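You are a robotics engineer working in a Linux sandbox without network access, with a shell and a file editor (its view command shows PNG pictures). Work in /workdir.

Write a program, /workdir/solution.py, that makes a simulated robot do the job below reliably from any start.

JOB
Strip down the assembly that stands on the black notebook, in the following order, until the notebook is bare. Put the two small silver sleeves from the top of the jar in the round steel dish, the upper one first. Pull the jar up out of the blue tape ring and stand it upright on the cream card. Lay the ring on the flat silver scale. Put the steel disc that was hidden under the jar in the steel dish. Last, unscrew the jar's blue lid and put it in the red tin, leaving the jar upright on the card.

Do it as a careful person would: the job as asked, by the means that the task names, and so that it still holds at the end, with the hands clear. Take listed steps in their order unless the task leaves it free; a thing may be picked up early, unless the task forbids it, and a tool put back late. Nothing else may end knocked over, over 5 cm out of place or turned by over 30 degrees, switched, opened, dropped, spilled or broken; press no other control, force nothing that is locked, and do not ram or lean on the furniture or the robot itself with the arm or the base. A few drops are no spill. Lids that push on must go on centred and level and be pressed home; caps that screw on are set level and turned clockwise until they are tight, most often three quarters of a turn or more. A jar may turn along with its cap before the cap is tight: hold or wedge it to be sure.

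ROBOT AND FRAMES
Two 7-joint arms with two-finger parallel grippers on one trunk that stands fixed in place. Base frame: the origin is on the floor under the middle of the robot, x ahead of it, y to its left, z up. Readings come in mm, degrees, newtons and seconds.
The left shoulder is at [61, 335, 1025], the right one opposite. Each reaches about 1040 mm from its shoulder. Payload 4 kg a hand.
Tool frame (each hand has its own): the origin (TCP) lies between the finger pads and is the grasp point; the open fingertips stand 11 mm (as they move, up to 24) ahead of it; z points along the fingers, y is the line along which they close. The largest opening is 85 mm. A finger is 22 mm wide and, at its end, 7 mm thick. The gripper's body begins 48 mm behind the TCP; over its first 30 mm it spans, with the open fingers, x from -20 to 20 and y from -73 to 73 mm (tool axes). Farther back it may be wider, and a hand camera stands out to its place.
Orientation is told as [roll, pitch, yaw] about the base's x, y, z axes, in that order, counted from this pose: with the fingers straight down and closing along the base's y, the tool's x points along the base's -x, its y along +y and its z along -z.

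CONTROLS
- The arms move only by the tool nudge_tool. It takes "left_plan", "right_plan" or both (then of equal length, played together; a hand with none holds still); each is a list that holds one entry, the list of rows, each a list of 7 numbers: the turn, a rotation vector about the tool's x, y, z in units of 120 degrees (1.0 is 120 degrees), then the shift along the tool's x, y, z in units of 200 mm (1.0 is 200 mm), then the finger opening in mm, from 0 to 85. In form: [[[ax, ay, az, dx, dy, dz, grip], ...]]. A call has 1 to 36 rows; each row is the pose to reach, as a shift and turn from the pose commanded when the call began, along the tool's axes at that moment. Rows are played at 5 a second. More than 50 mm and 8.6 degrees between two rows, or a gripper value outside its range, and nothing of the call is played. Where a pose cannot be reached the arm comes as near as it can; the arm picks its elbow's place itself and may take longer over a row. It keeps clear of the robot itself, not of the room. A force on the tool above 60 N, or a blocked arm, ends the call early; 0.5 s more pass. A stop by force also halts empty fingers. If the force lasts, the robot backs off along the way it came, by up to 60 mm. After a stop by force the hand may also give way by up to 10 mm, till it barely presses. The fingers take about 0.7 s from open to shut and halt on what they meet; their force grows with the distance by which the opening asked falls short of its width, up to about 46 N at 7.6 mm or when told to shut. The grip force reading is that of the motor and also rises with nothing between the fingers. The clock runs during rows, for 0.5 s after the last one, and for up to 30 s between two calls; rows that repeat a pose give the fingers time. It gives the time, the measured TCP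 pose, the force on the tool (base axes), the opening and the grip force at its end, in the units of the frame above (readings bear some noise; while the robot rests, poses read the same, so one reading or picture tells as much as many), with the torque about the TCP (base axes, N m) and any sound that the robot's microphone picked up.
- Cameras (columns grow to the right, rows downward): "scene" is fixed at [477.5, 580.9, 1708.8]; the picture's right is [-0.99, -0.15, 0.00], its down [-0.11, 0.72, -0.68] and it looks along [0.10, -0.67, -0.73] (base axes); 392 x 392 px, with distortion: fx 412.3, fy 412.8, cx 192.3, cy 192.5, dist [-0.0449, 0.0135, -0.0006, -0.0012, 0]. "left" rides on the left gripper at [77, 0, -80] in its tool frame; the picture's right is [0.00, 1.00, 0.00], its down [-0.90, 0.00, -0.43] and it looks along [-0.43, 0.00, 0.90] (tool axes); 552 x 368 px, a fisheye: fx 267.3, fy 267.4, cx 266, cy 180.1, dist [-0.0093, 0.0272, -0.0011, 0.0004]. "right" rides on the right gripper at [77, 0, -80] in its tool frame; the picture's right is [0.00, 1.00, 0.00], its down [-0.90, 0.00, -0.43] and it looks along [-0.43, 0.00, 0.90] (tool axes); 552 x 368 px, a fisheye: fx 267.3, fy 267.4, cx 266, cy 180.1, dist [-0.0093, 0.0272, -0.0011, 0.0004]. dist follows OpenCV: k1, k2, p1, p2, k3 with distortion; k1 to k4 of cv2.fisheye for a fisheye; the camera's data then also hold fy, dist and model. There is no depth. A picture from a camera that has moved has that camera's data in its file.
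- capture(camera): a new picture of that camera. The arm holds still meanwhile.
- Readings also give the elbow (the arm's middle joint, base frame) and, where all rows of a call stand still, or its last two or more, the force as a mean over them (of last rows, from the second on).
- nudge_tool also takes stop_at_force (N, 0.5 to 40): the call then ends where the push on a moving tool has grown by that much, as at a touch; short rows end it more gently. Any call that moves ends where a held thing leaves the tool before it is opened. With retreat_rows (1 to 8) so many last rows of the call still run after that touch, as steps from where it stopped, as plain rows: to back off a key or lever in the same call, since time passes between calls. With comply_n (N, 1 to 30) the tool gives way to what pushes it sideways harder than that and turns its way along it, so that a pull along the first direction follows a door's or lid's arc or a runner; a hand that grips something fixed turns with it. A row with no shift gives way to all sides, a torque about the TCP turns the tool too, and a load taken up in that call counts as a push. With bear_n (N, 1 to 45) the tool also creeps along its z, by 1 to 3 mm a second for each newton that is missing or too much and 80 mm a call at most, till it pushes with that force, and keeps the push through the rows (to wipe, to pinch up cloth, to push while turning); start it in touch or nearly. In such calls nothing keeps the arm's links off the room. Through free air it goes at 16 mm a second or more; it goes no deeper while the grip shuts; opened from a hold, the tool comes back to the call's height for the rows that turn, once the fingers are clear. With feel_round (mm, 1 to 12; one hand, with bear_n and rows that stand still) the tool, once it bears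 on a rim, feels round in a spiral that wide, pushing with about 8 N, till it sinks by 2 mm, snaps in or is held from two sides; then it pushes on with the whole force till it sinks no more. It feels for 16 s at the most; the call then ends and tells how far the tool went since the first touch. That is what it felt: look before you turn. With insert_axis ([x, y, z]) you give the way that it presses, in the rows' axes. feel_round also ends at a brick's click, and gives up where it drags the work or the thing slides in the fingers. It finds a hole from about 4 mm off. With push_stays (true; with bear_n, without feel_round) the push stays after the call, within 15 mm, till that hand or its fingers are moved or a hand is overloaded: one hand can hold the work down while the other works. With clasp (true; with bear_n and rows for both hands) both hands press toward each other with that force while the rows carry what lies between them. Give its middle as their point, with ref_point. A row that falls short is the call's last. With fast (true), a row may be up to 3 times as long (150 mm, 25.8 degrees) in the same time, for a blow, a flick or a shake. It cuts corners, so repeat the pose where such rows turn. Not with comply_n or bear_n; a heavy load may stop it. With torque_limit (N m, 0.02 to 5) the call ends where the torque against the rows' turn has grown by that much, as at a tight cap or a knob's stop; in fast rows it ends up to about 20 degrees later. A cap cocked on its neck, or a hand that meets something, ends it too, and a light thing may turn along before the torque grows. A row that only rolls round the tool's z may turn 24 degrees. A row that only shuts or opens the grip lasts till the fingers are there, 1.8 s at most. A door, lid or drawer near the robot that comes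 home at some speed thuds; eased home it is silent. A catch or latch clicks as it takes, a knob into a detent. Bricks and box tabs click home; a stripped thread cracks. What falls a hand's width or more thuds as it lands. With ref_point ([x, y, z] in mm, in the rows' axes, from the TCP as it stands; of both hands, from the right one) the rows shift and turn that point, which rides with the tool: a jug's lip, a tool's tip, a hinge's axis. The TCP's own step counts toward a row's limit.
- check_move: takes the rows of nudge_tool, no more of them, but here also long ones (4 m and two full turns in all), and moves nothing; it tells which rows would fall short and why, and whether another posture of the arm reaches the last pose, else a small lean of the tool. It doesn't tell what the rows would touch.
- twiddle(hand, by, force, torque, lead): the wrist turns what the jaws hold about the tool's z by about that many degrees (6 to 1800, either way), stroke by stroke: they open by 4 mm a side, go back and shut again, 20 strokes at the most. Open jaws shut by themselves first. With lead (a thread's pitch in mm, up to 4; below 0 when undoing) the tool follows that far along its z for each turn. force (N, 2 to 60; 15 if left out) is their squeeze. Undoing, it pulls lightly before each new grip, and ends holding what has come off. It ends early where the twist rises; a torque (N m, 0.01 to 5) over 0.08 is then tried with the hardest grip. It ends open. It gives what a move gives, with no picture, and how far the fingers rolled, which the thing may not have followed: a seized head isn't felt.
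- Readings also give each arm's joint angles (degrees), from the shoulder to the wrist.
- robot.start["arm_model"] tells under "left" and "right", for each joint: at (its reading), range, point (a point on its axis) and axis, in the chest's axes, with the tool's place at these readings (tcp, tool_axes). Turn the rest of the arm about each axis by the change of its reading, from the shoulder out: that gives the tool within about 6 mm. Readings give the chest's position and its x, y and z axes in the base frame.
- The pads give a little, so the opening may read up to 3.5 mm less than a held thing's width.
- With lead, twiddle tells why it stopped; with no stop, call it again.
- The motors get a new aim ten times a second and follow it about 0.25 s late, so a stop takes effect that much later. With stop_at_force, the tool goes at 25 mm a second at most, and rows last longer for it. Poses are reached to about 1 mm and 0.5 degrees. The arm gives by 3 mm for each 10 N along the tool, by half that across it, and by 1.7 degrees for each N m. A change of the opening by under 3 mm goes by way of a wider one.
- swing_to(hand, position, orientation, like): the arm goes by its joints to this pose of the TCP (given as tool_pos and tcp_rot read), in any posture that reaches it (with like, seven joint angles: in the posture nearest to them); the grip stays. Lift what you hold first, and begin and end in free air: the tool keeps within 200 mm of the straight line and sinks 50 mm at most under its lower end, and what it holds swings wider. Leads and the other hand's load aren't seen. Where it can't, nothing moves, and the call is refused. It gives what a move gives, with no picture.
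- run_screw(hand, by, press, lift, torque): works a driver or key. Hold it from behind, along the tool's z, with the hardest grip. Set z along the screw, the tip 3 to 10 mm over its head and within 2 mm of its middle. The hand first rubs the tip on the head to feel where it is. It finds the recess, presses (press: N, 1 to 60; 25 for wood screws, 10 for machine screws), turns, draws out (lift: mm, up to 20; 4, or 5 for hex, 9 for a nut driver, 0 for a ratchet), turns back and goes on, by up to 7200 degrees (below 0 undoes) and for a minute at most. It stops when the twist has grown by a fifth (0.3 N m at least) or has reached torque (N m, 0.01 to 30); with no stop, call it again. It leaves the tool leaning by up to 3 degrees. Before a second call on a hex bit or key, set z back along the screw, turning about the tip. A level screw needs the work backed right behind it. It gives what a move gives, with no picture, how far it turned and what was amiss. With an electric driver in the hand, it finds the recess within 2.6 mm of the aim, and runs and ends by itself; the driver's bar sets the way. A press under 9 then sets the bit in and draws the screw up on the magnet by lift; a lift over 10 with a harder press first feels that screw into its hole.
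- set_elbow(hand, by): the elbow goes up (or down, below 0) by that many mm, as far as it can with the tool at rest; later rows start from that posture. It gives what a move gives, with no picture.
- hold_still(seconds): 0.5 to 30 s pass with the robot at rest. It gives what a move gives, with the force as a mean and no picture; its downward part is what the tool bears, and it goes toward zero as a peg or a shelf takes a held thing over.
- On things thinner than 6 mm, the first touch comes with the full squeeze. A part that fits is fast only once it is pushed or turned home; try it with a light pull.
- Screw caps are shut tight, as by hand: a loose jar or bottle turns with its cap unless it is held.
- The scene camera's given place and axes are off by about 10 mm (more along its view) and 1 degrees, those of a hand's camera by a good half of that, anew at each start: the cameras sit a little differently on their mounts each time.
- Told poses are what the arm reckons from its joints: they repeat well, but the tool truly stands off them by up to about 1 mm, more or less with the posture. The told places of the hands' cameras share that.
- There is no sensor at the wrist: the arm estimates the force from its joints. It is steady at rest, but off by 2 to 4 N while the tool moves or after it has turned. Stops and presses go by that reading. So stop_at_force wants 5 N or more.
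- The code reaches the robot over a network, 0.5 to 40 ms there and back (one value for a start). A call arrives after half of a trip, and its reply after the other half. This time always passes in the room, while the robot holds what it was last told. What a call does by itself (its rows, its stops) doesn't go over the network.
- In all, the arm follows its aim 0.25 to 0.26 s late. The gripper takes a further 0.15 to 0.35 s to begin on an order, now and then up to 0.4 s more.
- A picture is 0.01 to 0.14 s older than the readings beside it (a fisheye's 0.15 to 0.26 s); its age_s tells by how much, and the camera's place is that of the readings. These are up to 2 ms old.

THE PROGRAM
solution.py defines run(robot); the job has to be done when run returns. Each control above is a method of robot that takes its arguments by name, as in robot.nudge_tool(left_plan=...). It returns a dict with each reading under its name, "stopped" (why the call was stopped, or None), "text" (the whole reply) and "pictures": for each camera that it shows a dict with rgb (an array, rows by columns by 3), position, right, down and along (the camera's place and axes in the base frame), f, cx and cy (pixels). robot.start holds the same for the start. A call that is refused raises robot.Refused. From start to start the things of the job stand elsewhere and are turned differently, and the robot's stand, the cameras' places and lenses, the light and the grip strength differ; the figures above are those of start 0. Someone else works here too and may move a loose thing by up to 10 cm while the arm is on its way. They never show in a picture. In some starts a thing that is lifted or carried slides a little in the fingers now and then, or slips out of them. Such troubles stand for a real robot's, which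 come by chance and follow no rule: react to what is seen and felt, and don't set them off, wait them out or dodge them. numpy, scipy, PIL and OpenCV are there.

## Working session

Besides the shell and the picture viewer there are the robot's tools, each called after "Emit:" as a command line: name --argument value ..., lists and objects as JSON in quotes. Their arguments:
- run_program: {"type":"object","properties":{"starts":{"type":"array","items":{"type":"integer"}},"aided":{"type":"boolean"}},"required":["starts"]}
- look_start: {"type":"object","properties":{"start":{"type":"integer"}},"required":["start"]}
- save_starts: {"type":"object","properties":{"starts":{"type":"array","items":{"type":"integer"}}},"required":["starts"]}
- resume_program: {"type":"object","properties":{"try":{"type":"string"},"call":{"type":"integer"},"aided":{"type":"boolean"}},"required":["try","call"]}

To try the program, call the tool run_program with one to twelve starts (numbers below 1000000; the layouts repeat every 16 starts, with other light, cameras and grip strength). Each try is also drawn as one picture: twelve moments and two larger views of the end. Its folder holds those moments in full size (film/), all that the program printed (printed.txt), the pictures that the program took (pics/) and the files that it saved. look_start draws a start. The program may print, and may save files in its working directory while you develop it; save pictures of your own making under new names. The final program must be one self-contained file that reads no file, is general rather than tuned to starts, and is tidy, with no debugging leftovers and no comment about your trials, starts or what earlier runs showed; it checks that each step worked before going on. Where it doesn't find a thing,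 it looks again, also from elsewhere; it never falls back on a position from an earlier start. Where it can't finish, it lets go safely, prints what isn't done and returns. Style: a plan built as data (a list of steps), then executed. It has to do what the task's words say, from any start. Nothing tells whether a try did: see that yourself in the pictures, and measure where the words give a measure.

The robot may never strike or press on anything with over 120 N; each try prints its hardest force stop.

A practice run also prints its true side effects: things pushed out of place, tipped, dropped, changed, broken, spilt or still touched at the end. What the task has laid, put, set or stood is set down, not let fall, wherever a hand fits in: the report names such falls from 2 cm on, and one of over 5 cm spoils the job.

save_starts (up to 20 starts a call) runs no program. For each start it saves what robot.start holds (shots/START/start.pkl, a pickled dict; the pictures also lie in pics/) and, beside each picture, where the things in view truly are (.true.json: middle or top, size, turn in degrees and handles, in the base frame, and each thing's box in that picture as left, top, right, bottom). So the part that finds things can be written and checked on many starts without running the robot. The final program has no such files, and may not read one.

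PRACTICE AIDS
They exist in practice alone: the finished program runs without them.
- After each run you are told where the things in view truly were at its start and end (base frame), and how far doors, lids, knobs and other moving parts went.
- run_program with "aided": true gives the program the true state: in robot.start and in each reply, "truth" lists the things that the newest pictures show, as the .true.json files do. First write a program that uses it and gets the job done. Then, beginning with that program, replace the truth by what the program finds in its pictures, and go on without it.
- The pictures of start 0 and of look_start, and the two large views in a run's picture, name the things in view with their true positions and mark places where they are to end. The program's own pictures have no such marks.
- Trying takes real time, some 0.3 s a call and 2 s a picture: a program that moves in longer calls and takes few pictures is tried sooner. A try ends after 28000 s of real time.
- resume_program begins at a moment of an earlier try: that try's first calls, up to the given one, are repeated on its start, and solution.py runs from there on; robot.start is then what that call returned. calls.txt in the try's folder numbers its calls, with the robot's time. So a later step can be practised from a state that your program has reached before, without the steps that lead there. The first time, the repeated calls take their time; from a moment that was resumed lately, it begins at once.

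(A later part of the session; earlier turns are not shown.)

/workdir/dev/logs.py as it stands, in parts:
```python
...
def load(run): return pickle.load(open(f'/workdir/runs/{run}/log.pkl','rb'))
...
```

View /workdir/m2.png

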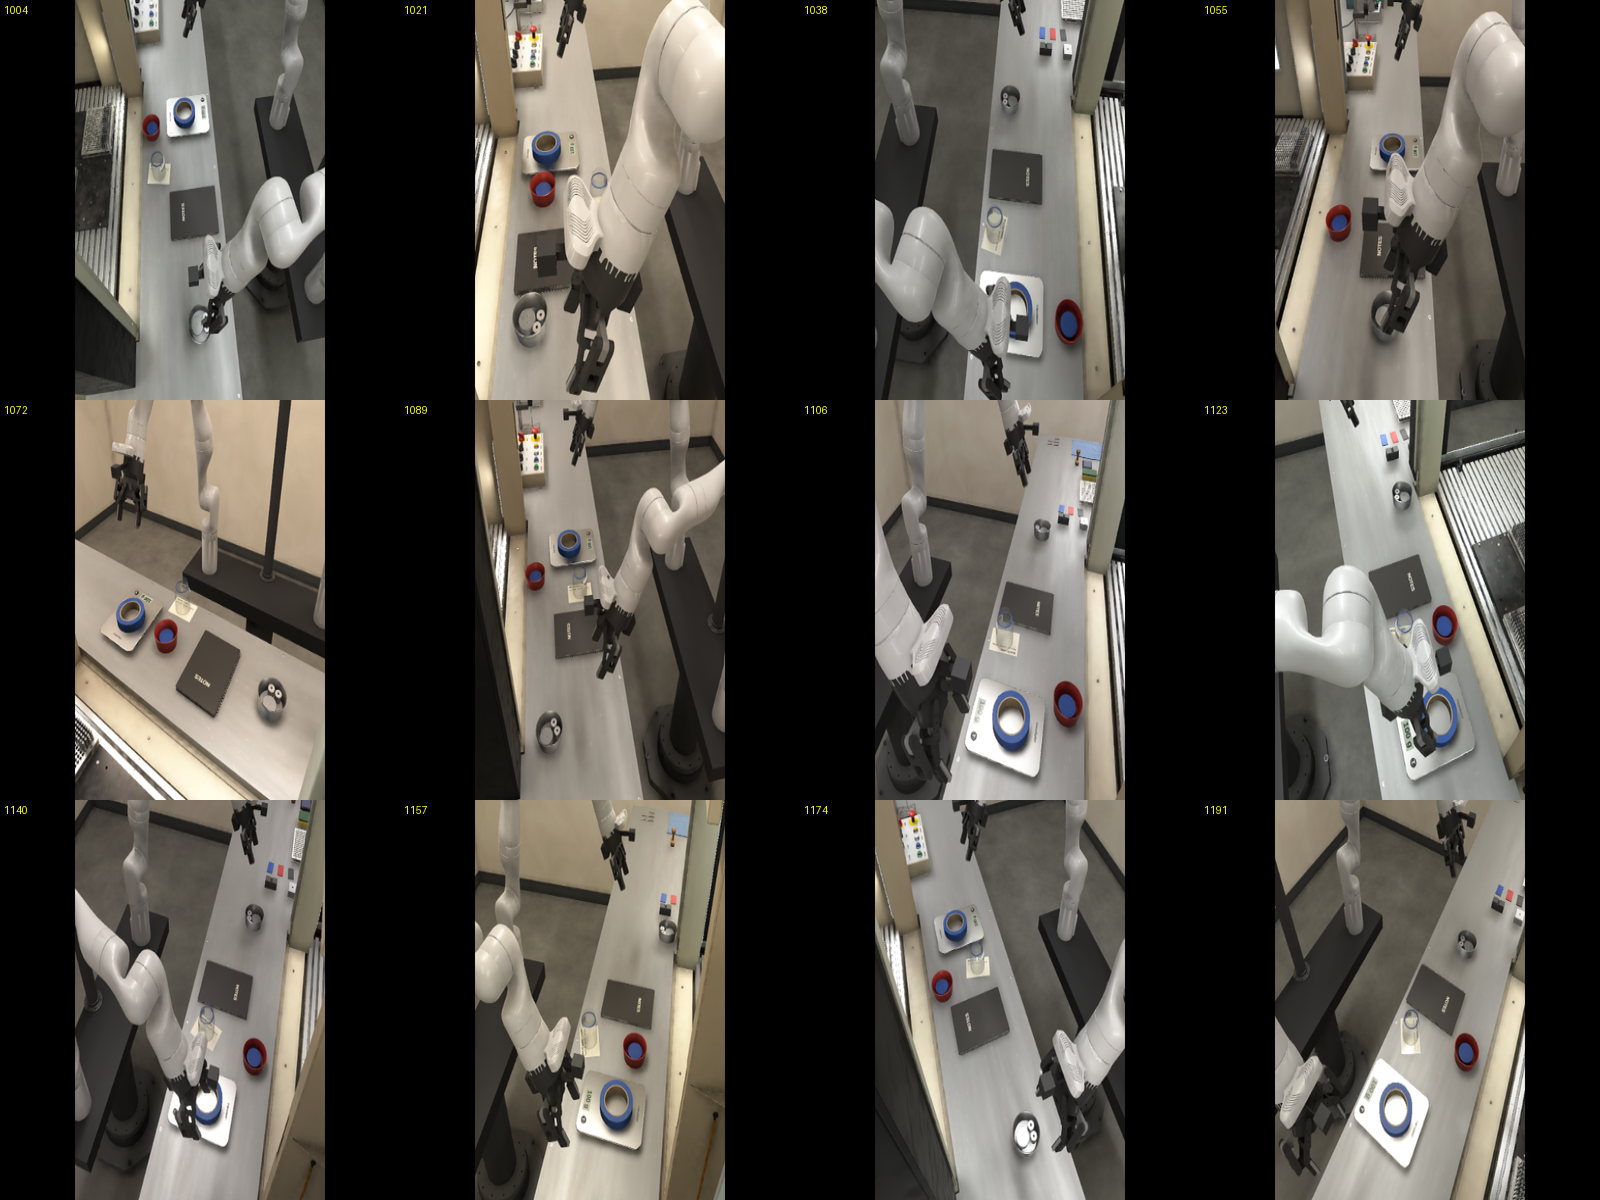

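View /workdir/m3.png

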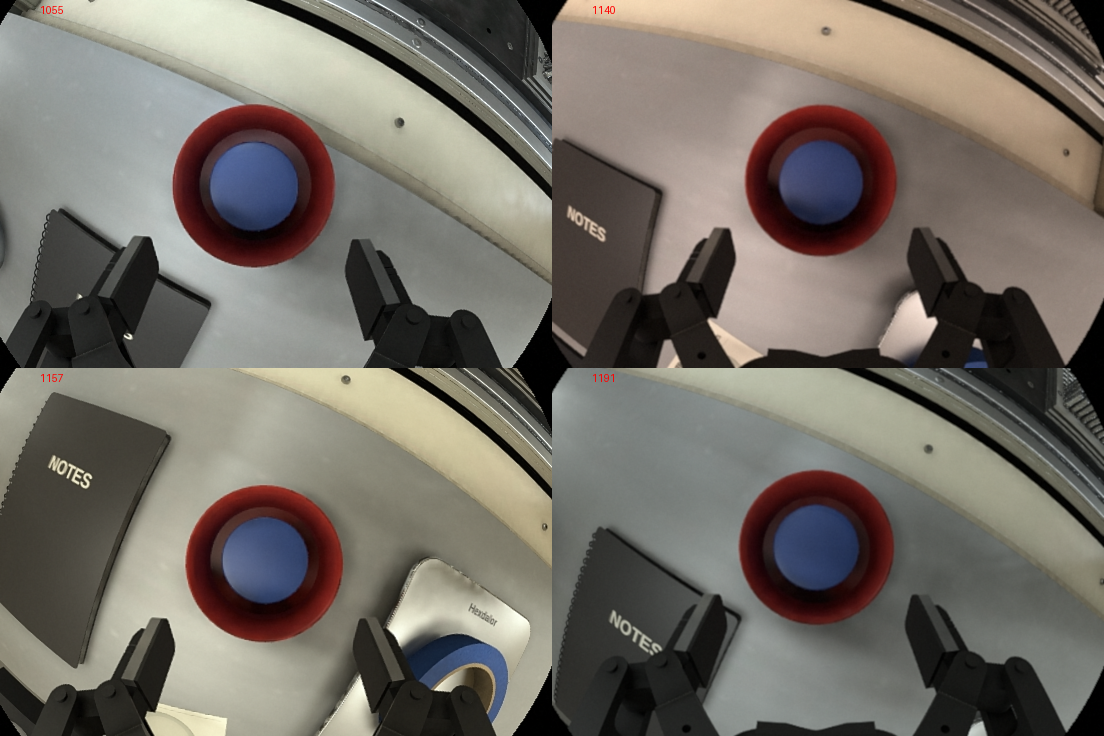

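Emit:
run_program --starts '[52008,52025,52042,52059,73016,73033,73050,73067,91004,91021,91038,91055]' --aided false

```text
start 52008: the program ran to its end; ended at 399 s after 236 calls; force stops 0; side effects: none; picture: runs/032_start52008/film.png
truly, at the start (base frame, mm): aluminium spacer middle [604.0, 100.0, 1046.0], turned -90.0 degrees; steel dish middle [781.0, 427.0, 918.0], turned 28.0 degrees; aluminium spacer middle [604.0, 100.0, 1026.0], turned -90.0 degrees; sample jar middle [604.0, 100.0, 969.0], turned -90.0 degrees; route card middle [564.0, -68.0, 900.0], turned 34.0 degrees; masking tape middle [604.0, 100.0, 925.0], turned -90.0 degrees; parts scale pan top [622.0, -260.0, 918.0], turned -90.0 degrees; steel disc middle [604.0, 100.0, 919.0], turned -90.0 degrees; reject tin middle [731.0, -48.0, 918.0], turned -164.0 degrees; jar lid middle [604.0, 100.0, 1009.0], turned -90.0 degrees; parts scale tare button middle [518.0, -315.0, 919.0], slid to -0.0 (shut 0.0, open 2.0); parts scale middle [604.0, -260.0, 909.0], turned -90.0 degrees; notebook middle [604.0, 100.0, 906.0], turned -90.0 degrees
truly, at the end (base frame, mm): aluminium spacer middle [760.0, 406.0, 914.0], turned -57.0 degrees; steel dish middle [778.0, 425.0, 918.0], turned 29.0 degrees; aluminium spacer middle [752.0, 428.0, 914.0], turned -18.0 degrees; sample jar middle [566.0, -68.0, 944.0], turned -100.0 degrees; route card middle [564.0, -68.0, 900.0], turned 34.0 degrees; masking tape middle [617.0, -258.0, 930.0], turned -125.0 degrees; parts scale pan top [622.0, -260.0, 918.0], turned -90.0 degrees; steel disc middle [789.0, 429.0, 910.0], turned -47.0 degrees; reject tin middle [730.0, -49.0, 918.0], turned -163.0 degrees; parts scale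 tare button middle [518.0, -315.0, 919.0], slid to -0.0 (shut 0.0, open 2.0); parts scale middle [604.0, -260.0, 909.0], turned -90.0 degrees; vee block middle [724.0, 600.0, 914.0], turned -90.0 degrees; orange switch cable middle [913.0, -504.0, 1069.0]; notebook middle [604.0, 100.0, 906.0], turned -90.0 degrees; sample stand middle [834.0, 600.0, 912.0], turned -90.0 degrees; aluminium tag middle [709.0, 700.0, 901.0], turned -93.0 degrees
truly, parts that move: parts scale tare button slides from 0 (shut) to 2 (open) mm: -0 at the start, -0 to -0 on the way, -0 at the end; start button slides from 0 (shut) to 4 (open) mm: -0 at the start, -0 to -0 on the way, -0 at the end
The job is done.

start 52025: the program ran to its end; ended at 397 s after 238 calls; force stops 0; side effects: none; picture: runs/032_start52025/film.png
truly, at the start (base frame, mm): aluminium spacer middle [709.0, 50.0, 1046.0], turned -90.0 degrees; steel dish middle [588.0, 226.0, 918.0], turned 43.0 degrees; aluminium spacer middle [709.0, 50.0, 1026.0], turned -90.0 degrees; sample jar middle [709.0, 50.0, 969.0], turned -90.0 degrees; route card middle [546.0, -167.0, 900.0], turned -88.0 degrees; masking tape middle [709.0, 50.0, 925.0], turned -90.0 degrees; parts scale pan top [727.0, -310.0, 918.0], turned -90.0 degrees; steel disc middle [709.0, 50.0, 919.0], turned -90.0 degrees; reject tin middle [726.0, -136.0, 918.0], turned 54.0 degrees; jar lid middle [709.0, 50.0, 1009.0], turned -90.0 degrees; parts scale tare button middle [623.0, -365.0, 919.0], slid to -0.0 (shut 0.0, open 2.0); notebook middle [709.0, 50.0, 906.0], turned -90.0 degrees
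truly, at the end (base frame, mm): aluminium spacer middle [562.0, 218.0, 914.0], turned -64.0 degrees; steel dish middle [588.0, 226.0, 918.0], turned 43.0 degrees; aluminium spacer middle [568.0, 242.0, 914.0], turned -50.0 degrees; sample jar middle [546.0, -170.0, 944.0], turned -102.0 degrees; route card middle [546.0, -167.0, 900.0], turned -88.0 degrees; masking tape middle [724.0, -308.0, 930.0], turned -124.0 degrees; parts scale pan top [727.0, -310.0, 918.0], turned -90.0 degrees; steel disc middle [599.0, 223.0, 910.0], turned -77.0 degrees; reject tin middle [725.0, -137.0, 918.0], turned 54.0 degrees; parts scale tare button middle [623.0, -365.0, 919.0], slid to -0.0 (shut 0.0, open 2.0); parts scale middle [709.0, -310.0, 909.0], turned -90.0 degrees; orange switch cable middle [913.0, -554.0, 1069.0]; vee block middle [829.0, 550.0, 914.0], turned -90.0 degrees; jar lid middle [722.0, -137.0, 911.0], turned -137.0 degrees; aluminium tag middle [814.0, 650.0, 901.0], turned -93.0 degrees; notebook middle [709.0, 50.0, 906.0], turned -90.0 degrees
truly, parts that move: parts scale tare button slides from 0 (shut) to 2 (open) mm: -0 at the start, -0 to -0 on the way, -0 at the end
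The job is done.

start 52042: the program ran to its end; ended at 394 s after 236 calls; force stops 0; side effects: none; picture: runs/032_start52042/film.png
truly, at the start (base frame, mm): aluminium spacer middle [608.0, 100.0, 1046.0], turned -90.0 degrees; steel dish middle [625.0, 460.0, 918.0], turned 51.0 degrees; aluminium spacer middle [608.0, 100.0, 1026.0], turned -90.0 degrees; sample jar middle [608.0, 100.0, 969.0], turned -90.0 degrees; route card middle [578.0, -71.0, 900.0], turned 46.0 degrees; masking tape middle [608.0, 100.0, 925.0], turned -90.0 degrees; parts scale pan top [626.0, -260.0, 918.0], turned -90.0 degrees; steel disc middle [608.0, 100.0, 919.0], turned -90.0 degrees; reject tin middle [801.0, -63.0, 918.0], turned 16.0 degrees; parts scale tare button middle [522.0, -315.0, 919.0], slid to -0.0 (shut 0.0, open 2.0); jar lid middle [608.0, 100.0, 1009.0], turned -90.0 degrees; parts scale middle [608.0, -260.0, 909.0], turned -90.0 degrees; notebook middle [608.0, 100.0, 906.0], turned -90.0 degrees
truly, at the end (base frame, mm): aluminium spacer middle [602.0, 442.0, 914.0], turned -62.0 degrees; steel dish middle [622.0, 459.0, 918.0], turned 52.0 degrees; aluminium spacer middle [597.0, 466.0, 914.0], turned -25.0 degrees; sample jar middle [576.0, -72.0, 944.0], turned -102.0 degrees; route card middle [578.0, -71.0, 900.0], turned 46.0 degrees; masking tape middle [622.0, -258.0, 930.0], turned -125.0 degrees; parts scale pan top [626.0, -260.0, 918.0], turned -90.0 degrees; steel disc middle [633.0, 461.0, 910.0], turned -55.0 degrees; reject tin middle [800.0, -63.0, 918.0], turned 16.0 degrees; parts scale tare button middle [522.0, -315.0, 919.0], slid to -0.0 (shut 0.0, open 2.0); parts scale middle [608.0, -260.0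, 909.0], turned -90.0 degrees; vee block middle [728.0, 600.0, 914.0], turned -90.0 degrees; orange switch cable middle [913.0, -504.0, 1069.0]; notebook middle [608.0, 100.0, 906.0], turned -90.0 degrees; sample stand middle [838.0, 600.0, 912.0], turned -90.0 degrees; aluminium tag middle [713.0, 700.0, 901.0], turned -93.0 degrees
truly, parts that move: parts scale tare button slides from 0 (shut) to 2 (open) mm: -0 at the start, -0 to -0 on the way, -0 at the end; start button slides from 0 (shut) to 4 (open) mm: -0 at the start, -0 to -0 on the way, -0 at the end
The job is done.

start 52059: the program ran to its end; ended at 392 s after 236 calls; force stops 0; side effects: none; picture: runs/032_start52059/film.png
truly, at the start (base frame, mm): aluminium spacer middle [672.0, 150.0, 1046.0], turned -90.0 degrees; steel dish middle [851.0, 203.0, 918.0], turned -113.0 degrees; aluminium spacer middle [672.0, 150.0, 1026.0], turned -90.0 degrees; sample jar middle [672.0, 150.0, 969.0], turned -90.0 degrees; route card middle [608.0, -16.0, 900.0], turned -165.0 degrees; masking tape middle [672.0, 150.0, 925.0], turned -90.0 degrees; parts scale pan top [690.0, -210.0, 918.0], turned -90.0 degrees; steel disc middle [672.0, 150.0, 919.0], turned -90.0 degrees; reject tin middle [842.0, 42.0, 918.0], turned 12.0 degrees; jar lid middle [672.0, 150.0, 1009.0], turned -90.0 degrees; parts scale tare button middle [586.0, -265.0, 919.0], slid to -0.0 (shut 0.0, open 2.0); parts scale middle [672.0, -210.0, 909.0], turned -90.0 degrees
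truly, at the end (base frame, mm): aluminium spacer middle [830.0, 222.0, 914.0], turned -79.0 degrees; steel dish middle [848.0, 204.0, 918.0], turned -114.0 degrees; aluminium spacer middle [822.0, 198.0, 914.0], turned -116.0 degrees; sample jar middle [608.0, -16.0, 944.0], turned -103.0 degrees; route card middle [608.0, -16.0, 900.0], turned -165.0 degrees; masking tape middle [686.0, -208.0, 930.0], turned -122.0 degrees; parts scale pan top [690.0, -210.0, 918.0], turned -90.0 degrees; steel disc middle [859.0, 200.0, 910.0], turned -89.0 degrees; reject tin middle [839.0, 41.0, 918.0], turned 12.0 degrees; parts scale tare button middle [586.0, -265.0, 919.0], slid to -0.0 (shut 0.0, open 2.0); parts scale middle [672.0, -210.0, 909.0], turned -90.0 degrees; notebook middle [672.0, 150.0, 906.0], turned -90.0 degrees; orange switch cable middle [963.0, -454.0, 1069.0]; vee block middle [792.0, 650.0, 914.0], turned -90.0 degrees; start button middle [845.0, -662.0, 962.0], slid to -0.0 (shut 0.0, open 4.0); focus button middle [845.0, -720.0, 962.0], slid to -0.0 (shut 0.0, open 4.0)
truly, parts that move: parts scale tare button slides from 0 (shut) to 2 (open) mm: -0 at the start, -0 to -0 on the way, -0 at the end; start button slides from 0 (shut) to 4 (open) mm: -0 at the start, -0 to -0 on the way, -0 at the end; focus button slides from 0 (shut) to 4 (open) mm: -0 at the start, -0 to -0 on the way, -0 at the end
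The job is done.

start 73016: the program ran to its end; ended at 397 s after 236 calls; force stops 0; side effects: none; picture: runs/032_start73016/film.png
truly, at the start (base frame, mm): aluminium spacer middle [604.0, 100.0, 1046.0], turned -90.0 degrees; steel dish middle [781.0, 427.0, 918.0], turned 28.0 degrees; aluminium spacer middle [604.0, 100.0, 1026.0], turned -90.0 degrees; sample jar middle [604.0, 100.0, 969.0], turned -90.0 degrees; route card middle [564.0, -68.0, 900.0], turned 34.0 degrees; masking tape middle [604.0, 100.0, 925.0], turned -90.0 degrees; parts scale pan top [622.0, -260.0, 918.0], turned -90.0 degrees; steel disc middle [604.0, 100.0, 919.0], turned -90.0 degrees; reject tin middle [731.0, -48.0, 918.0], turned -164.0 degrees; jar lid middle [604.0, 100.0, 1009.0], turned -90.0 degrees; parts scale tare button middle [518.0, -315.0, 919.0], slid to -0.0 (shut 0.0, open 2.0); parts scale middle [604.0, -260.0, 909.0], turned -90.0 degrees; notebook middle [604.0, 100.0, 906.0], turned -90.0 degrees
truly, at the end (base frame, mm): aluminium spacer middle [760.0, 407.0, 914.0], turned -58.0 degrees; steel dish middle [778.0, 425.0, 918.0], turned 28.0 degrees; aluminium spacer middle [753.0, 430.0, 914.0], turned -21.0 degrees; sample jar middle [561.0, -69.0, 944.0], turned -101.0 degrees; route card middle [564.0, -68.0, 900.0], turned 34.0 degrees; masking tape middle [618.0, -259.0, 930.0], turned -126.0 degrees; parts scale pan top [622.0, -260.0, 918.0], turned -90.0 degrees; steel disc middle [789.0, 428.0, 910.0], turned -50.0 degrees; reject tin middle [731.0, -49.0, 918.0], turned -163.0 degrees; parts scale tare button middle [518.0, -315.0, 919.0], slid to -0.0 (shut 0.0, open 2.0); parts scale middle [604.0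, -260.0, 909.0], turned -90.0 degrees; vee block middle [724.0, 600.0, 914.0], turned -90.0 degrees; orange switch cable middle [913.0, -504.0, 1069.0]; notebook middle [604.0, 100.0, 906.0], turned -90.0 degrees; sample stand middle [834.0, 600.0, 912.0], turned -90.0 degrees; aluminium tag middle [709.0, 700.0, 901.0], turned -93.0 degrees
truly, parts that move: parts scale tare button slides from 0 (shut) to 2 (open) mm: -0 at the start, -0 to -0 on the way, -0 at the end; start button slides from 0 (shut) to 4 (open) mm: -0 at the start, -0 to -0 on the way, -0 at the end
The job is done.

start 73033: the program ran to its end; ended at 401 s after 236 calls; force stops 0; side effects: none; picture: runs/032_start73033/film.png
truly, at the start (base frame, mm): aluminium spacer middle [709.0, 50.0, 1046.0], turned -90.0 degrees; steel dish middle [588.0, 226.0, 918.0], turned 43.0 degrees; aluminium spacer middle [709.0, 50.0, 1026.0], turned -90.0 degrees; sample jar middle [709.0, 50.0, 969.0], turned -90.0 degrees; route card middle [546.0, -167.0, 900.0], turned -88.0 degrees; masking tape middle [709.0, 50.0, 925.0], turned -90.0 degrees; parts scale pan top [727.0, -310.0, 918.0], turned -90.0 degrees; steel disc middle [709.0, 50.0, 919.0], turned -90.0 degrees; reject tin middle [726.0, -136.0, 918.0], turned 54.0 degrees; jar lid middle [709.0, 50.0, 1009.0], turned -90.0 degrees; parts scale tare button middle [623.0, -365.0, 919.0], slid to -0.0 (shut 0.0, open 2.0)
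truly, at the end (base frame, mm): aluminium spacer middle [562.0, 219.0, 914.0], turned -85.0 degrees; steel dish middle [587.0, 226.0, 918.0], turned 43.0 degrees; aluminium spacer middle [567.0, 243.0, 914.0], turned -51.0 degrees; sample jar middle [545.0, -167.0, 944.0], turned -102.0 degrees; route card middle [545.0, -167.0, 900.0], turned -88.0 degrees; masking tape middle [723.0, -309.0, 930.0], turned -123.0 degrees; parts scale pan top [727.0, -310.0, 918.0], turned -90.0 degrees; steel disc middle [600.0, 223.0, 910.0], turned -78.0 degrees; reject tin middle [723.0, -136.0, 918.0], turned 54.0 degrees; parts scale tare button middle [623.0, -365.0, 919.0], slid to -0.0 (shut 0.0, open 2.0); parts scale middle [709.0, -310.0, 909.0], turned -90.0 degrees; orange switch cable middle [913.0, -554.0, 1069.0]; vee block middle [829.0, 550.0, 914.0], turned -90.0 degrees; jar lid middle [722.0, -137.0, 911.0], turned -131.0 degrees; aluminium tag middle [814.0, 650.0, 901.0], turned -93.0 degrees; notebook middle [709.0, 50.0, 906.0], turned -90.0 degrees
truly, parts that move: parts scale tare button slides from 0 (shut) to 2 (open) mm: -0 at the start, -0 to -0 on the way, -0 at the end
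The job is done.

start 73050: the program ran to its end; ended at 445 s after 254 calls; force stops 0; side effects: none; picture: runs/032_start73050/film.png
truly, at the start (base frame, mm): aluminium spacer middle [608.0, 100.0, 1046.0], turned -90.0 degrees; steel dish middle [625.0, 460.0, 918.0], turned 51.0 degrees; aluminium spacer middle [608.0, 100.0, 1026.0], turned -90.0 degrees; sample jar middle [608.0, 100.0, 969.0], turned -90.0 degrees; route card middle [578.0, -71.0, 900.0], turned 46.0 degrees; masking tape middle [608.0, 100.0, 925.0], turned -90.0 degrees; parts scale pan top [626.0, -260.0, 918.0], turned -90.0 degrees; steel disc middle [608.0, 100.0, 919.0], turned -90.0 degrees; reject tin middle [801.0, -63.0, 918.0], turned 16.0 degrees; parts scale tare button middle [522.0, -315.0, 919.0], slid to -0.0 (shut 0.0, open 2.0); jar lid middle [608.0, 100.0, 1009.0], turned -90.0 degrees; parts scale middle [608.0, -260.0, 909.0], turned -90.0 degrees; notebook middle [608.0, 100.0, 906.0], turned -90.0 degrees
truly, at the end (base frame, mm): aluminium spacer middle [604.0, 442.0, 914.0], turned -61.0 degrees; steel dish middle [624.0, 459.0, 918.0], turned 52.0 degrees; aluminium spacer middle [598.0, 465.0, 914.0], turned -21.0 degrees; sample jar middle [577.0, -72.0, 944.0], turned -101.0 degrees; route card middle [578.0, -71.0, 900.0], turned 46.0 degrees; masking tape middle [627.0, -257.0, 930.0], turned -124.0 degrees; parts scale pan top [626.0, -260.0, 918.0], turned -90.0 degrees; steel disc middle [634.0, 462.0, 910.0], turned -52.0 degrees; reject tin middle [801.0, -63.0, 918.0], turned 16.0 degrees; parts scale tare button middle [522.0, -315.0, 919.0], slid to -0.0 (shut 0.0, open 2.0); parts scale middle [608.0, -260.0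, 909.0], turned -90.0 degrees; vee block middle [728.0, 600.0, 914.0], turned -90.0 degrees; orange switch cable middle [913.0, -504.0, 1069.0]; notebook middle [608.0, 100.0, 906.0], turned -90.0 degrees; sample stand middle [838.0, 600.0, 912.0], turned -90.0 degrees; aluminium tag middle [713.0, 700.0, 901.0], turned -93.0 degrees
truly, parts that move: parts scale tare button slides from 0 (shut) to 2 (open) mm: -0 at the start, -0 to -0 on the way, -0 at the end; start button slides from 0 (shut) to 4 (open) mm: -0 at the start, -0 to -0 on the way, -0 at the end
While trying to put the upper sleeve in the dish: the upper sleeve slipped out of the fingers
The job is done.

start 73067: the program ran to its end; ended at 463 s after 283 calls; force stops 0; side effects: none; picture: runs/032_start73067/film.png
truly, at the start (base frame, mm): aluminium spacer middle [672.0, 150.0, 1046.0], turned -90.0 degrees; steel dish middle [851.0, 203.0, 918.0], turned -113.0 degrees; aluminium spacer middle [672.0, 150.0, 1026.0], turned -90.0 degrees; sample jar middle [672.0, 150.0, 969.0], turned -90.0 degrees; route card middle [608.0, -16.0, 900.0], turned -165.0 degrees; masking tape middle [672.0, 150.0, 925.0], turned -90.0 degrees; parts scale pan top [690.0, -210.0, 918.0], turned -90.0 degrees; steel disc middle [672.0, 150.0, 919.0], turned -90.0 degrees; reject tin middle [842.0, 42.0, 918.0], turned 12.0 degrees; parts scale tare button middle [586.0, -265.0, 919.0], slid to -0.0 (shut 0.0, open 2.0); parts scale middle [672.0, -210.0, 909.0], turned -90.0 degrees; jar lid middle [672.0, 150.0, 1009.0], turned -90.0 degrees
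truly, at the end (base frame, mm): aluminium spacer middle [829.0, 224.0, 914.0], turned -83.0 degrees; steel dish middle [847.0, 205.0, 918.0], turned -114.0 degrees; aluminium spacer middle [822.0, 199.0, 914.0], turned -119.0 degrees; sample jar middle [606.0, -17.0, 944.0], turned -100.0 degrees; route card middle [607.0, -16.0, 900.0], turned -165.0 degrees; masking tape middle [685.0, -209.0, 930.0], turned -118.0 degrees; parts scale pan top [690.0, -210.0, 918.0], turned -90.0 degrees; steel disc middle [859.0, 201.0, 910.0], turned -93.0 degrees; reject tin middle [841.0, 42.0, 918.0], turned 12.0 degrees; parts scale tare button middle [586.0, -265.0, 919.0], slid to -0.0 (shut 0.0, open 2.0); parts scale middle [672.0, -210.0, 909.0], turned -90.0 degrees; notebook middle [672.0, 150.0, 906.0], turned -90.0 degrees; orange switch cable middle [963.0, -454.0, 1069.0]; start button middle [845.0, -662.0, 962.0], slid to -0.0 (shut 0.0, open 4.0); focus button middle [845.0, -720.0, 962.0], slid to -0.0 (shut 0.0, open 4.0)
truly, parts that move: parts scale tare button slides from 0 (shut) to 2 (open) mm: -0 at the start, -0 to -0 on the way, -0 at the end; start button slides from 0 (shut) to 4 (open) mm: -0 at the start, -0 to -0 on the way, -0 at the end; focus button slides from 0 (shut) to 4 (open) mm: -0 at the start, -0 to -0 on the way, -0 at the end
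While trying to lay the ring on the scale: the right hand did not get through (out of reach)
Could not clear the right hand: the ring slipped out of the fingers
The job is done.

start 91004: the program ran to its end; ended at 447 s after 260 calls; force stops 0; side effects: none; picture: runs/032_start91004/film.png
truly, at the start (base frame, mm): aluminium spacer middle [611.0, 100.0, 1046.0], turned -90.0 degrees; steel dish middle [614.0, 406.0, 918.0], turned -73.0 degrees; aluminium spacer middle [611.0, 100.0, 1026.0], turned -90.0 degrees; sample jar middle [611.0, 100.0, 969.0], turned -90.0 degrees; route card middle [764.0, -55.0, 900.0], turned 172.0 degrees; masking tape middle [611.0, 100.0, 925.0], turned -90.0 degrees; parts scale pan top [629.0, -260.0, 918.0], turned -90.0 degrees; steel disc middle [611.0, 100.0, 919.0], turned -90.0 degrees; reject tin middle [799.0, -222.0, 918.0], turned 79.0 degrees; jar lid middle [611.0, 100.0, 1009.0], turned -90.0 degrees; parts scale tare button middle [525.0, -315.0, 919.0], slid to -0.0 (shut 0.0, open 2.0); parts scale middle [611.0, -260.0, 909.0], turned -90.0 degrees; notebook middle [611.0, 100.0, 906.0], turned -90.0 degrees
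truly, at the end (base frame, mm): aluminium spacer middle [590.0, 391.0, 914.0], turned -66.0 degrees; steel dish middle [612.0, 405.0, 918.0], turned -73.0 degrees; aluminium spacer middle [588.0, 415.0, 914.0], turned -34.0 degrees; sample jar middle [763.0, -55.0, 944.0], turned -107.0 degrees; route card middle [764.0, -55.0, 900.0], turned 172.0 degrees; masking tape middle [624.0, -258.0, 930.0], turned -126.0 degrees; parts scale pan top [629.0, -260.0, 918.0], turned -90.0 degrees; steel disc middle [623.0, 406.0, 910.0], turned -62.0 degrees; reject tin middle [798.0, -223.0, 918.0], turned 79.0 degrees; parts scale tare button middle [525.0, -315.0, 919.0], slid to -0.0 (shut 0.0, open 2.0); parts scale middle [611.0, -260.0, 909.0], turned -90.0 degrees; vee block middle [731.0, 600.0, 914.0], turned -90.0 degrees; orange switch cable middle [913.0, -504.0, 1069.0]; jar lid middle [798.0, -222.0, 911.0], turned -153.0 degrees; notebook middle [611.0, 100.0, 906.0], turned -90.0 degrees; sample stand middle [841.0, 600.0, 912.0], turned -90.0 degrees
truly, parts that move: parts scale tare button slides from 0 (shut) to 2 (open) mm: -0 at the start, -0 to -0 on the way, -0 at the end; start button slides from 0 (shut) to 4 (open) mm: -0 at the start, -0 to -0 on the way, -0 at the end
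The job is done.

start 91021: the program ran to its end; ended at 406 s after 237 calls; force stops 0; side effects: none; picture: runs/032_start91021/film.png
truly, at the start (base frame, mm): aluminium spacer middle [657.0, 50.0, 1046.0], turned -90.0 degrees; steel dish middle [712.0, 191.0, 918.0], turned -92.0 degrees; aluminium spacer middle [657.0, 50.0, 1026.0], turned -90.0 degrees; sample jar middle [657.0, 50.0, 969.0], turned -90.0 degrees; route card middle [492.0, -90.0, 900.0], turned 2.0 degrees; masking tape middle [657.0, 50.0, 925.0], turned -90.0 degrees; parts scale pan top [675.0, -310.0, 918.0], turned -90.0 degrees; steel disc middle [657.0, 50.0, 919.0], turned -90.0 degrees; reject tin middle [685.0, -154.0, 918.0], turned -1.0 degrees; parts scale tare button middle [571.0, -365.0, 919.0], slid to -0.0 (shut 0.0, open 2.0); jar lid middle [657.0, 50.0, 1009.0], turned -90.0 degrees; parts scale middle [657.0, -310.0, 909.0], turned -90.0 degrees; notebook middle [657.0, 50.0, 906.0], turned -90.0 degrees
truly, at the end (base frame, mm): aluminium spacer middle [693.0, 213.0, 914.0], turned -83.0 degrees; steel dish middle [710.0, 193.0, 918.0], turned -93.0 degrees; aluminium spacer middle [684.0, 190.0, 914.0], turned -119.0 degrees; sample jar middle [492.0, -91.0, 944.0], turned -94.0 degrees; route card middle [492.0, -90.0, 900.0], turned 2.0 degrees; masking tape middle [672.0, -309.0, 930.0], turned -124.0 degrees; parts scale pan top [675.0, -310.0, 918.0], turned -90.0 degrees; steel disc middle [720.0, 189.0, 910.0], turned -85.0 degrees; reject tin middle [685.0, -154.0, 918.0], turned -1.0 degrees; parts scale tare button middle [571.0, -365.0, 919.0], slid to -0.0 (shut 0.0, open 2.0); parts scale middle [657.0, -310.0,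 909.0], turned -90.0 degrees; orange switch cable middle [863.0, -554.0, 1069.0]; vee block middle [777.0, 550.0, 914.0], turned -90.0 degrees; jar lid middle [685.0, -154.0, 911.0], turned -127.0 degrees; aluminium tag middle [762.0, 650.0, 901.0], turned -93.0 degrees; marked pin middle [961.0, -375.0, 935.0], turned 149.0 degrees
truly, parts that move: parts scale tare button slides from 0 (shut) to 2 (open) mm: -0 at the start, -0 to -0 on the way, -0 at the end; start button slides from 0 (shut) to 4 (open) mm: -0 at the start, -0 to -0 on the way, -0 at the end
The job is done.

start 91038: the program ran to its end; ended at 406 s after 237 calls; force stops 0; side effects: none; picture: runs/032_start91038/film.png
truly, at the start (base frame, mm): aluminium spacer middle [609.0, 100.0, 1046.0], turned -90.0 degrees; steel dish middle [567.0, 351.0, 918.0], turned 40.0 degrees; aluminium spacer middle [609.0, 100.0, 1026.0], turned -90.0 degrees; sample jar middle [609.0, 100.0, 969.0], turned -90.0 degrees; route card middle [538.0, -70.0, 900.0], turned -101.0 degrees; masking tape middle [609.0, 100.0, 925.0], turned -90.0 degrees; parts scale pan top [627.0, -260.0, 918.0], turned -90.0 degrees; steel disc middle [609.0, 100.0, 919.0], turned -90.0 degrees; reject tin middle [801.0, -267.0, 918.0], turned 116.0 degrees; parts scale tare button middle [523.0, -315.0, 919.0], slid to -0.0 (shut 0.0, open 2.0); jar lid middle [609.0, 100.0, 1009.0], turned -90.0 degrees; parts scale middle [609.0, -260.0, 909.0], turned -90.0 degrees; notebook middle [609.0, 100.0, 906.0], turned -90.0 degrees
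truly, at the end (base frame, mm): aluminium spacer middle [545.0, 338.0, 914.0], turned -73.0 degrees; steel dish middle [567.0, 351.0, 918.0], turned 40.0 degrees; aluminium spacer middle [544.0, 362.0, 914.0], turned -33.0 degrees; sample jar middle [539.0, -73.0, 944.0], turned -96.0 degrees; route card middle [538.0, -70.0, 900.0], turned -100.0 degrees; masking tape middle [624.0, -259.0, 930.0], turned -125.0 degrees; parts scale pan top [627.0, -260.0, 918.0], turned -90.0 degrees; steel disc middle [578.0, 353.0, 910.0], turned -60.0 degrees; reject tin middle [801.0, -265.0, 918.0], turned 114.0 degrees; parts scale tare button middle [523.0, -315.0, 919.0], slid to -0.0 (shut 0.0, open 2.0); parts scale middle [609.0, -260.0, 909.0], turned -90.0 degrees; vee block middle [729.0, 600.0, 914.0], turned -90.0 degrees; jar lid middle [800.0, -266.0, 911.0], turned -149.0 degrees; orange switch cable middle [913.0, -504.0, 1069.0]; notebook middle [609.0, 100.0, 906.0], turned -90.0 degrees; sample stand middle [839.0, 600.0, 912.0], turned -90.0 degrees
truly, parts that move: parts scale tare button slides from 0 (shut) to 2 (open) mm: -0 at the start, -0 to -0 on the way, -0 at the end; start button slides from 0 (shut) to 4 (open) mm: -0 at the start, -0 to -0 on the way, -0 at the end
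The job is done.

start 91055: the program ran to its end; ended at 420 s after 250 calls; force stops 0; side effects: none; picture: runs/032_start91055/film.png
truly, at the start (base frame, mm): aluminium spacer middle [606.0, 100.0, 1046.0], turned -90.0 degrees; steel dish middle [622.0, 272.0, 918.0], turned 137.0 degrees; aluminium spacer middle [606.0, 100.0, 1026.0], turned -90.0 degrees; sample jar middle [606.0, 100.0, 969.0], turned -90.0 degrees; route card middle [584.0, -66.0, 900.0], turned 81.0 degrees; masking tape middle [606.0, 100.0, 925.0], turned -90.0 degrees; parts scale pan top [624.0, -260.0, 918.0], turned -90.0 degrees; steel disc middle [606.0, 100.0, 919.0], turned -90.0 degrees; reject tin middle [802.0, 33.0, 918.0], turned -130.0 degrees; jar lid middle [606.0, 100.0, 1009.0], turned -90.0 degrees; parts scale tare button middle [520.0, -315.0, 919.0], slid to -0.0 (shut 0.0, open 2.0); notebook middle [606.0, 100.0, 906.0], turned -90.0 degrees; parts scale middle [606.0, -260.0, 909.0], turned -90.0 degrees
truly, at the end (base frame, mm): aluminium spacer middle [597.0, 262.0, 914.0], turned -79.0 degrees; steel dish middle [621.0, 272.0, 918.0], turned 137.0 degrees; aluminium spacer middle [600.0, 286.0, 914.0], turned -43.0 degrees; sample jar middle [585.0, -67.0, 944.0], turned -101.0 degrees; route card middle [584.0, -66.0, 900.0], turned 81.0 degrees; masking tape middle [620.0, -259.0, 930.0], turned -126.0 degrees; parts scale pan top [624.0, -260.0, 918.0], turned -90.0 degrees; steel disc middle [633.0, 270.0, 910.0], turned -67.0 degrees; reject tin middle [801.0, 32.0, 918.0], turned -130.0 degrees; parts scale tare button middle [520.0, -315.0, 919.0], slid to -0.0 (shut 0.0, open 2.0); parts scale middle [606.0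, -260.0, 909.0], turned -90.0 degrees; vee block middle [726.0, 600.0, 914.0], turned -90.0 degrees; orange switch cable middle [913.0, -504.0, 1069.0]; notebook middle [606.0, 100.0, 906.0], turned -90.0 degrees; sample stand middle [836.0, 600.0, 912.0], turned -90.0 degrees; aluminium tag middle [711.0, 700.0, 901.0], turned -93.0 degrees
truly, parts that move: parts scale tare button slides from 0 (shut) to 2 (open) mm: -0 at the start, -0 to -0 on the way, -0 at the end; start button slides from 0 (shut) to 4 (open) mm: -0 at the start, -0 to -0 on the way, -0 at the end
While trying to put the disc in the dish: the disc slipped out of the fingers
The job is done.
```

```bash
cd /workdir && cmp solution.py dev/main_030.py && python3 - <<'E'
import glob, json
from PIL import Image, ImageDraw
runs=sorted(glob.glob('runs/032_start*'))
W=Image.new('RGB',(4*368,3*245))
for i,r in enumerate(runs):
    p=sorted(glob.glob(r+'/pics/*.png'))
    im=Image.open(p[-2]).convert('RGB').resize((368,245)); ImageDraw.Draw(im).text((40,4),r[-5:],fill='red')
    W.paste(im,((i%4)*368,(i//4)*245))
W.save('m2.png')
p=sorted(glob.glob('runs/032_start73067/pics/*.png'))
for i,q in enumerate(p[30:46],30):
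    j=json.load(open(q[:-4]+'.json')); print(i,q[-13:],[round(x) for x in j['position']])
sel=p[33:45]
W=Image.new('RGB',(3*460,4*307))
for i,q in enumerate(sel):
    im=Image.open(q).convert('RGB').resize((460,307)); ImageDraw.Draw(im).text((40,4),q[-13:],fill='red')
    W.paste(im,((i%3)*460,(i//3)*307))
W.save('m3.png')
E
sed -n 138,200p runs/032_start73067/calls.txt | awk '{printf "%s | ", $0}'; echo; cat runs/032_start73067/printed.txt
```

```text
30 /145_left.png [824, 200, 1088]
31 150_right.png [673, 151, 1182]
32 158_right.png [588, -49, 1084]
33 169_right.png [607, -15, 1156]
34 173_right.png [671, 152, 1103]
35 180_right.png [662, -167, 1108]
36 220_right.png [632, -152, 1256]
37 223_right.png [701, -71, 1128]
38 231_right.png [659, -168, 1109]
39 241_right.png [691, -209, 1197]
40 /246_left.png [671, 149, 1090]
41 /253_left.png [794, 221, 1087]
42 /264_left.png [859, 200, 1079]
43 269_right.png [606, -16, 1157]
44 274_right.png [606, -16, 1192]
45 279_right.png [606, -16, 1192]
138 229.4 s nudge_tool | 139 230.7 s nudge_tool | 140 231.7 s hold_still | 141 231.7 s capture | 142 235.8 s nudge_tool | 143 236.8 s hold_still | 144 236.8 s capture | 145 239.3 s nudge_tool | 146 241.2 s nudge_tool | 147 242.1 s nudge_tool | 148 243.2 s nudge_tool | 149 247.5 s nudge_tool | 150 248.5 s hold_still | 151 248.5 s capture | 152 250.8 s nudge_tool | 153 251.9 s nudge_tool | 154 253.1 s hold_still | 155 254.5 s nudge_tool | 156 255.8 s hold_still | 157 257.1 s nudge_tool | 158 258.3 s hold_still | 159 259.5 s nudge_tool | 160 260.6 s nudge_tool | 161 261.8 s hold_still | 162 263.1 s nudge_tool | 163 264.3 s hold_still | 164 265.6 s nudge_tool | 165 266.9 s hold_still | 166 268.0 s nudge_tool | 167 269.1 s nudge_tool | 168 270.3 s hold_still | 169 271.7 s nudge_tool | 170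 272.9 s hold_still | 171 274.2 s nudge_tool | 172 275.4 s hold_still | 173 276.6 s nudge_tool | 174 277.7 s nudge_tool | 175 278.9 s hold_still | 176 280.3 s nudge_tool | 177 281.5 s hold_still | 178 282.9 s nudge_tool | 179 284.1 s hold_still | 180 285.3 s nudge_tool | 181 286.5 s hold_still | 182 288.8 s nudge_tool | 183 290.0 s hold_still | 184 291.5 s nudge_tool | 185 294.0 s nudge_tool | 186 295.0 s hold_still | 187 295.0 s capture | 188 299.9 s nudge_tool | 189 300.9 s hold_still | 190 300.9 s capture | 191 303.6 s nudge_tool | 192 305.5 s nudge_tool | 193 306.9 s nudge_tool | 194 308.0 s nudge_tool | 195 310.4 s nudge_tool | 196 311.4 s hold_still | 197 311.4 s capture | 198 313.8 s nudge_tool | 199 314.6 s nudge_tool | 200 316.7 s nudge_tool | 
While trying to lay the ring on the scale: the right hand did not get through (out of reach)
Could not clear the right hand: the ring slipped out of the fingers
The job is done.
```

View /workdir/m2.png

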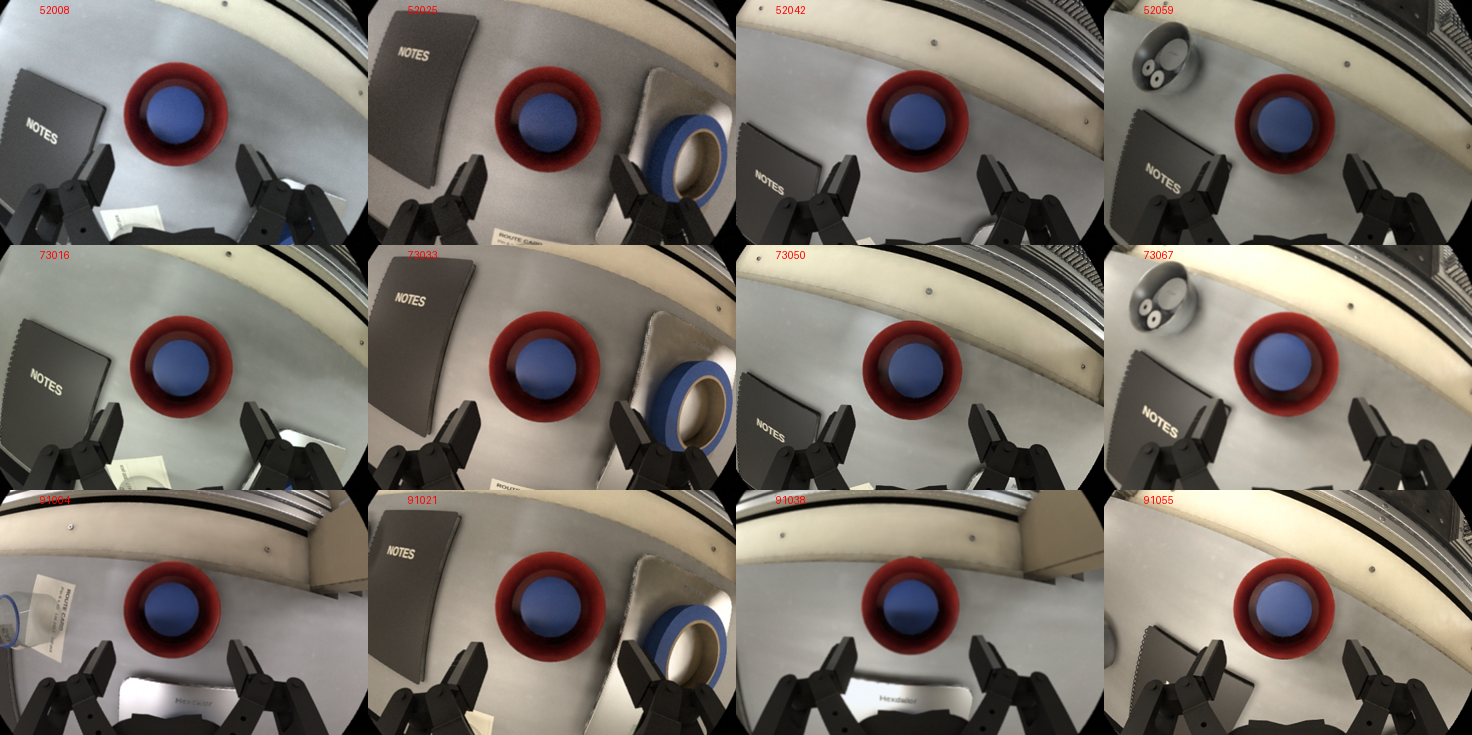

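View /workdir/m3.png

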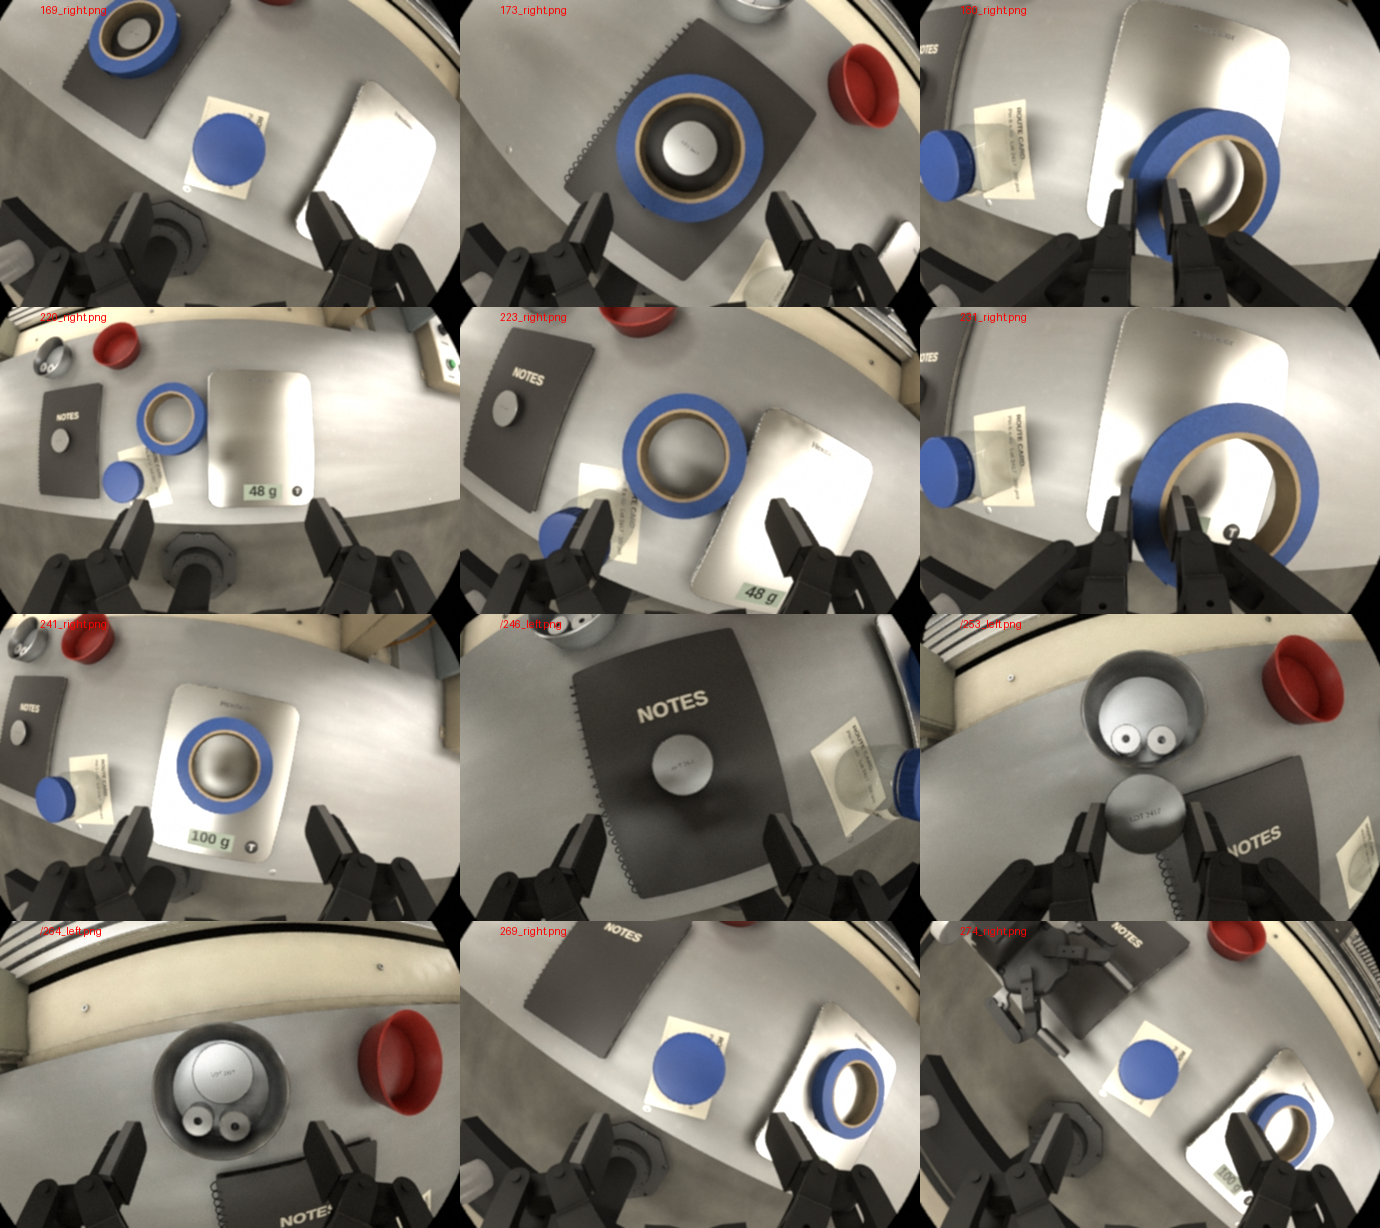

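```bash
cd /workdir && cat > solution.py <<'E'
import numpy as np
from scipy.spatial.transform import Rotation
def run(robot):
    R=[robot.hold_still(seconds=0.5)]
    def pose():
        r=R[0]; return np.array(r['right_tool_pos'],float), Rotation.from_euler('xyz',r['right_tcp_rot'],degrees=True).as_matrix()@np.diag([-1.,1,-1])
    def go(d,step,o=0,**k):
        p,A=pose(); d=np.array(d,float); n=max(2,min(36,int(np.ceil(np.linalg.norm(d)/step))))
        R[0]=r=robot.nudge_tool(right_plan=[[[0,0,0,*(A.T@d*i/n/200).tolist(),o] for i in range(1,n+1)]],**k)
        if r['stopped']: R[0]=robot.hold_still(seconds=0.7)
        print(k,R[0]['right_tool_pos'],r['right_wrist_force'],R[0]['right_wrist_force'],R[0]['right_grip_width'],str(r['stopped'])[:70])
    p,A=pose(); print(p,R[0]['right_grip_width']); z0=p[2]-60; print('nominal',z0)
    h=A[:,0]*[1,1,0]; h/=np.linalg.norm(h)
    go(h*55+[0,0,-10],30); robot.capture(camera='right')
    go([0,0,z0+8-pose()[0][2]],6,stop_at_force=7)
    for f in (5,5,10,10,15,15,20):
        if pose()[0][2]<z0+2: break
        go([0,0,z0-pose()[0][2]],1.5,stop_at_force=f)
    robot.hold_still(seconds=0.5); robot.capture(camera='right')
    go([0,0,0],5,30); go([0,0,45],10,30); robot.hold_still(seconds=0.5); robot.capture(camera='right')
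E
```

```text
(no output)
```

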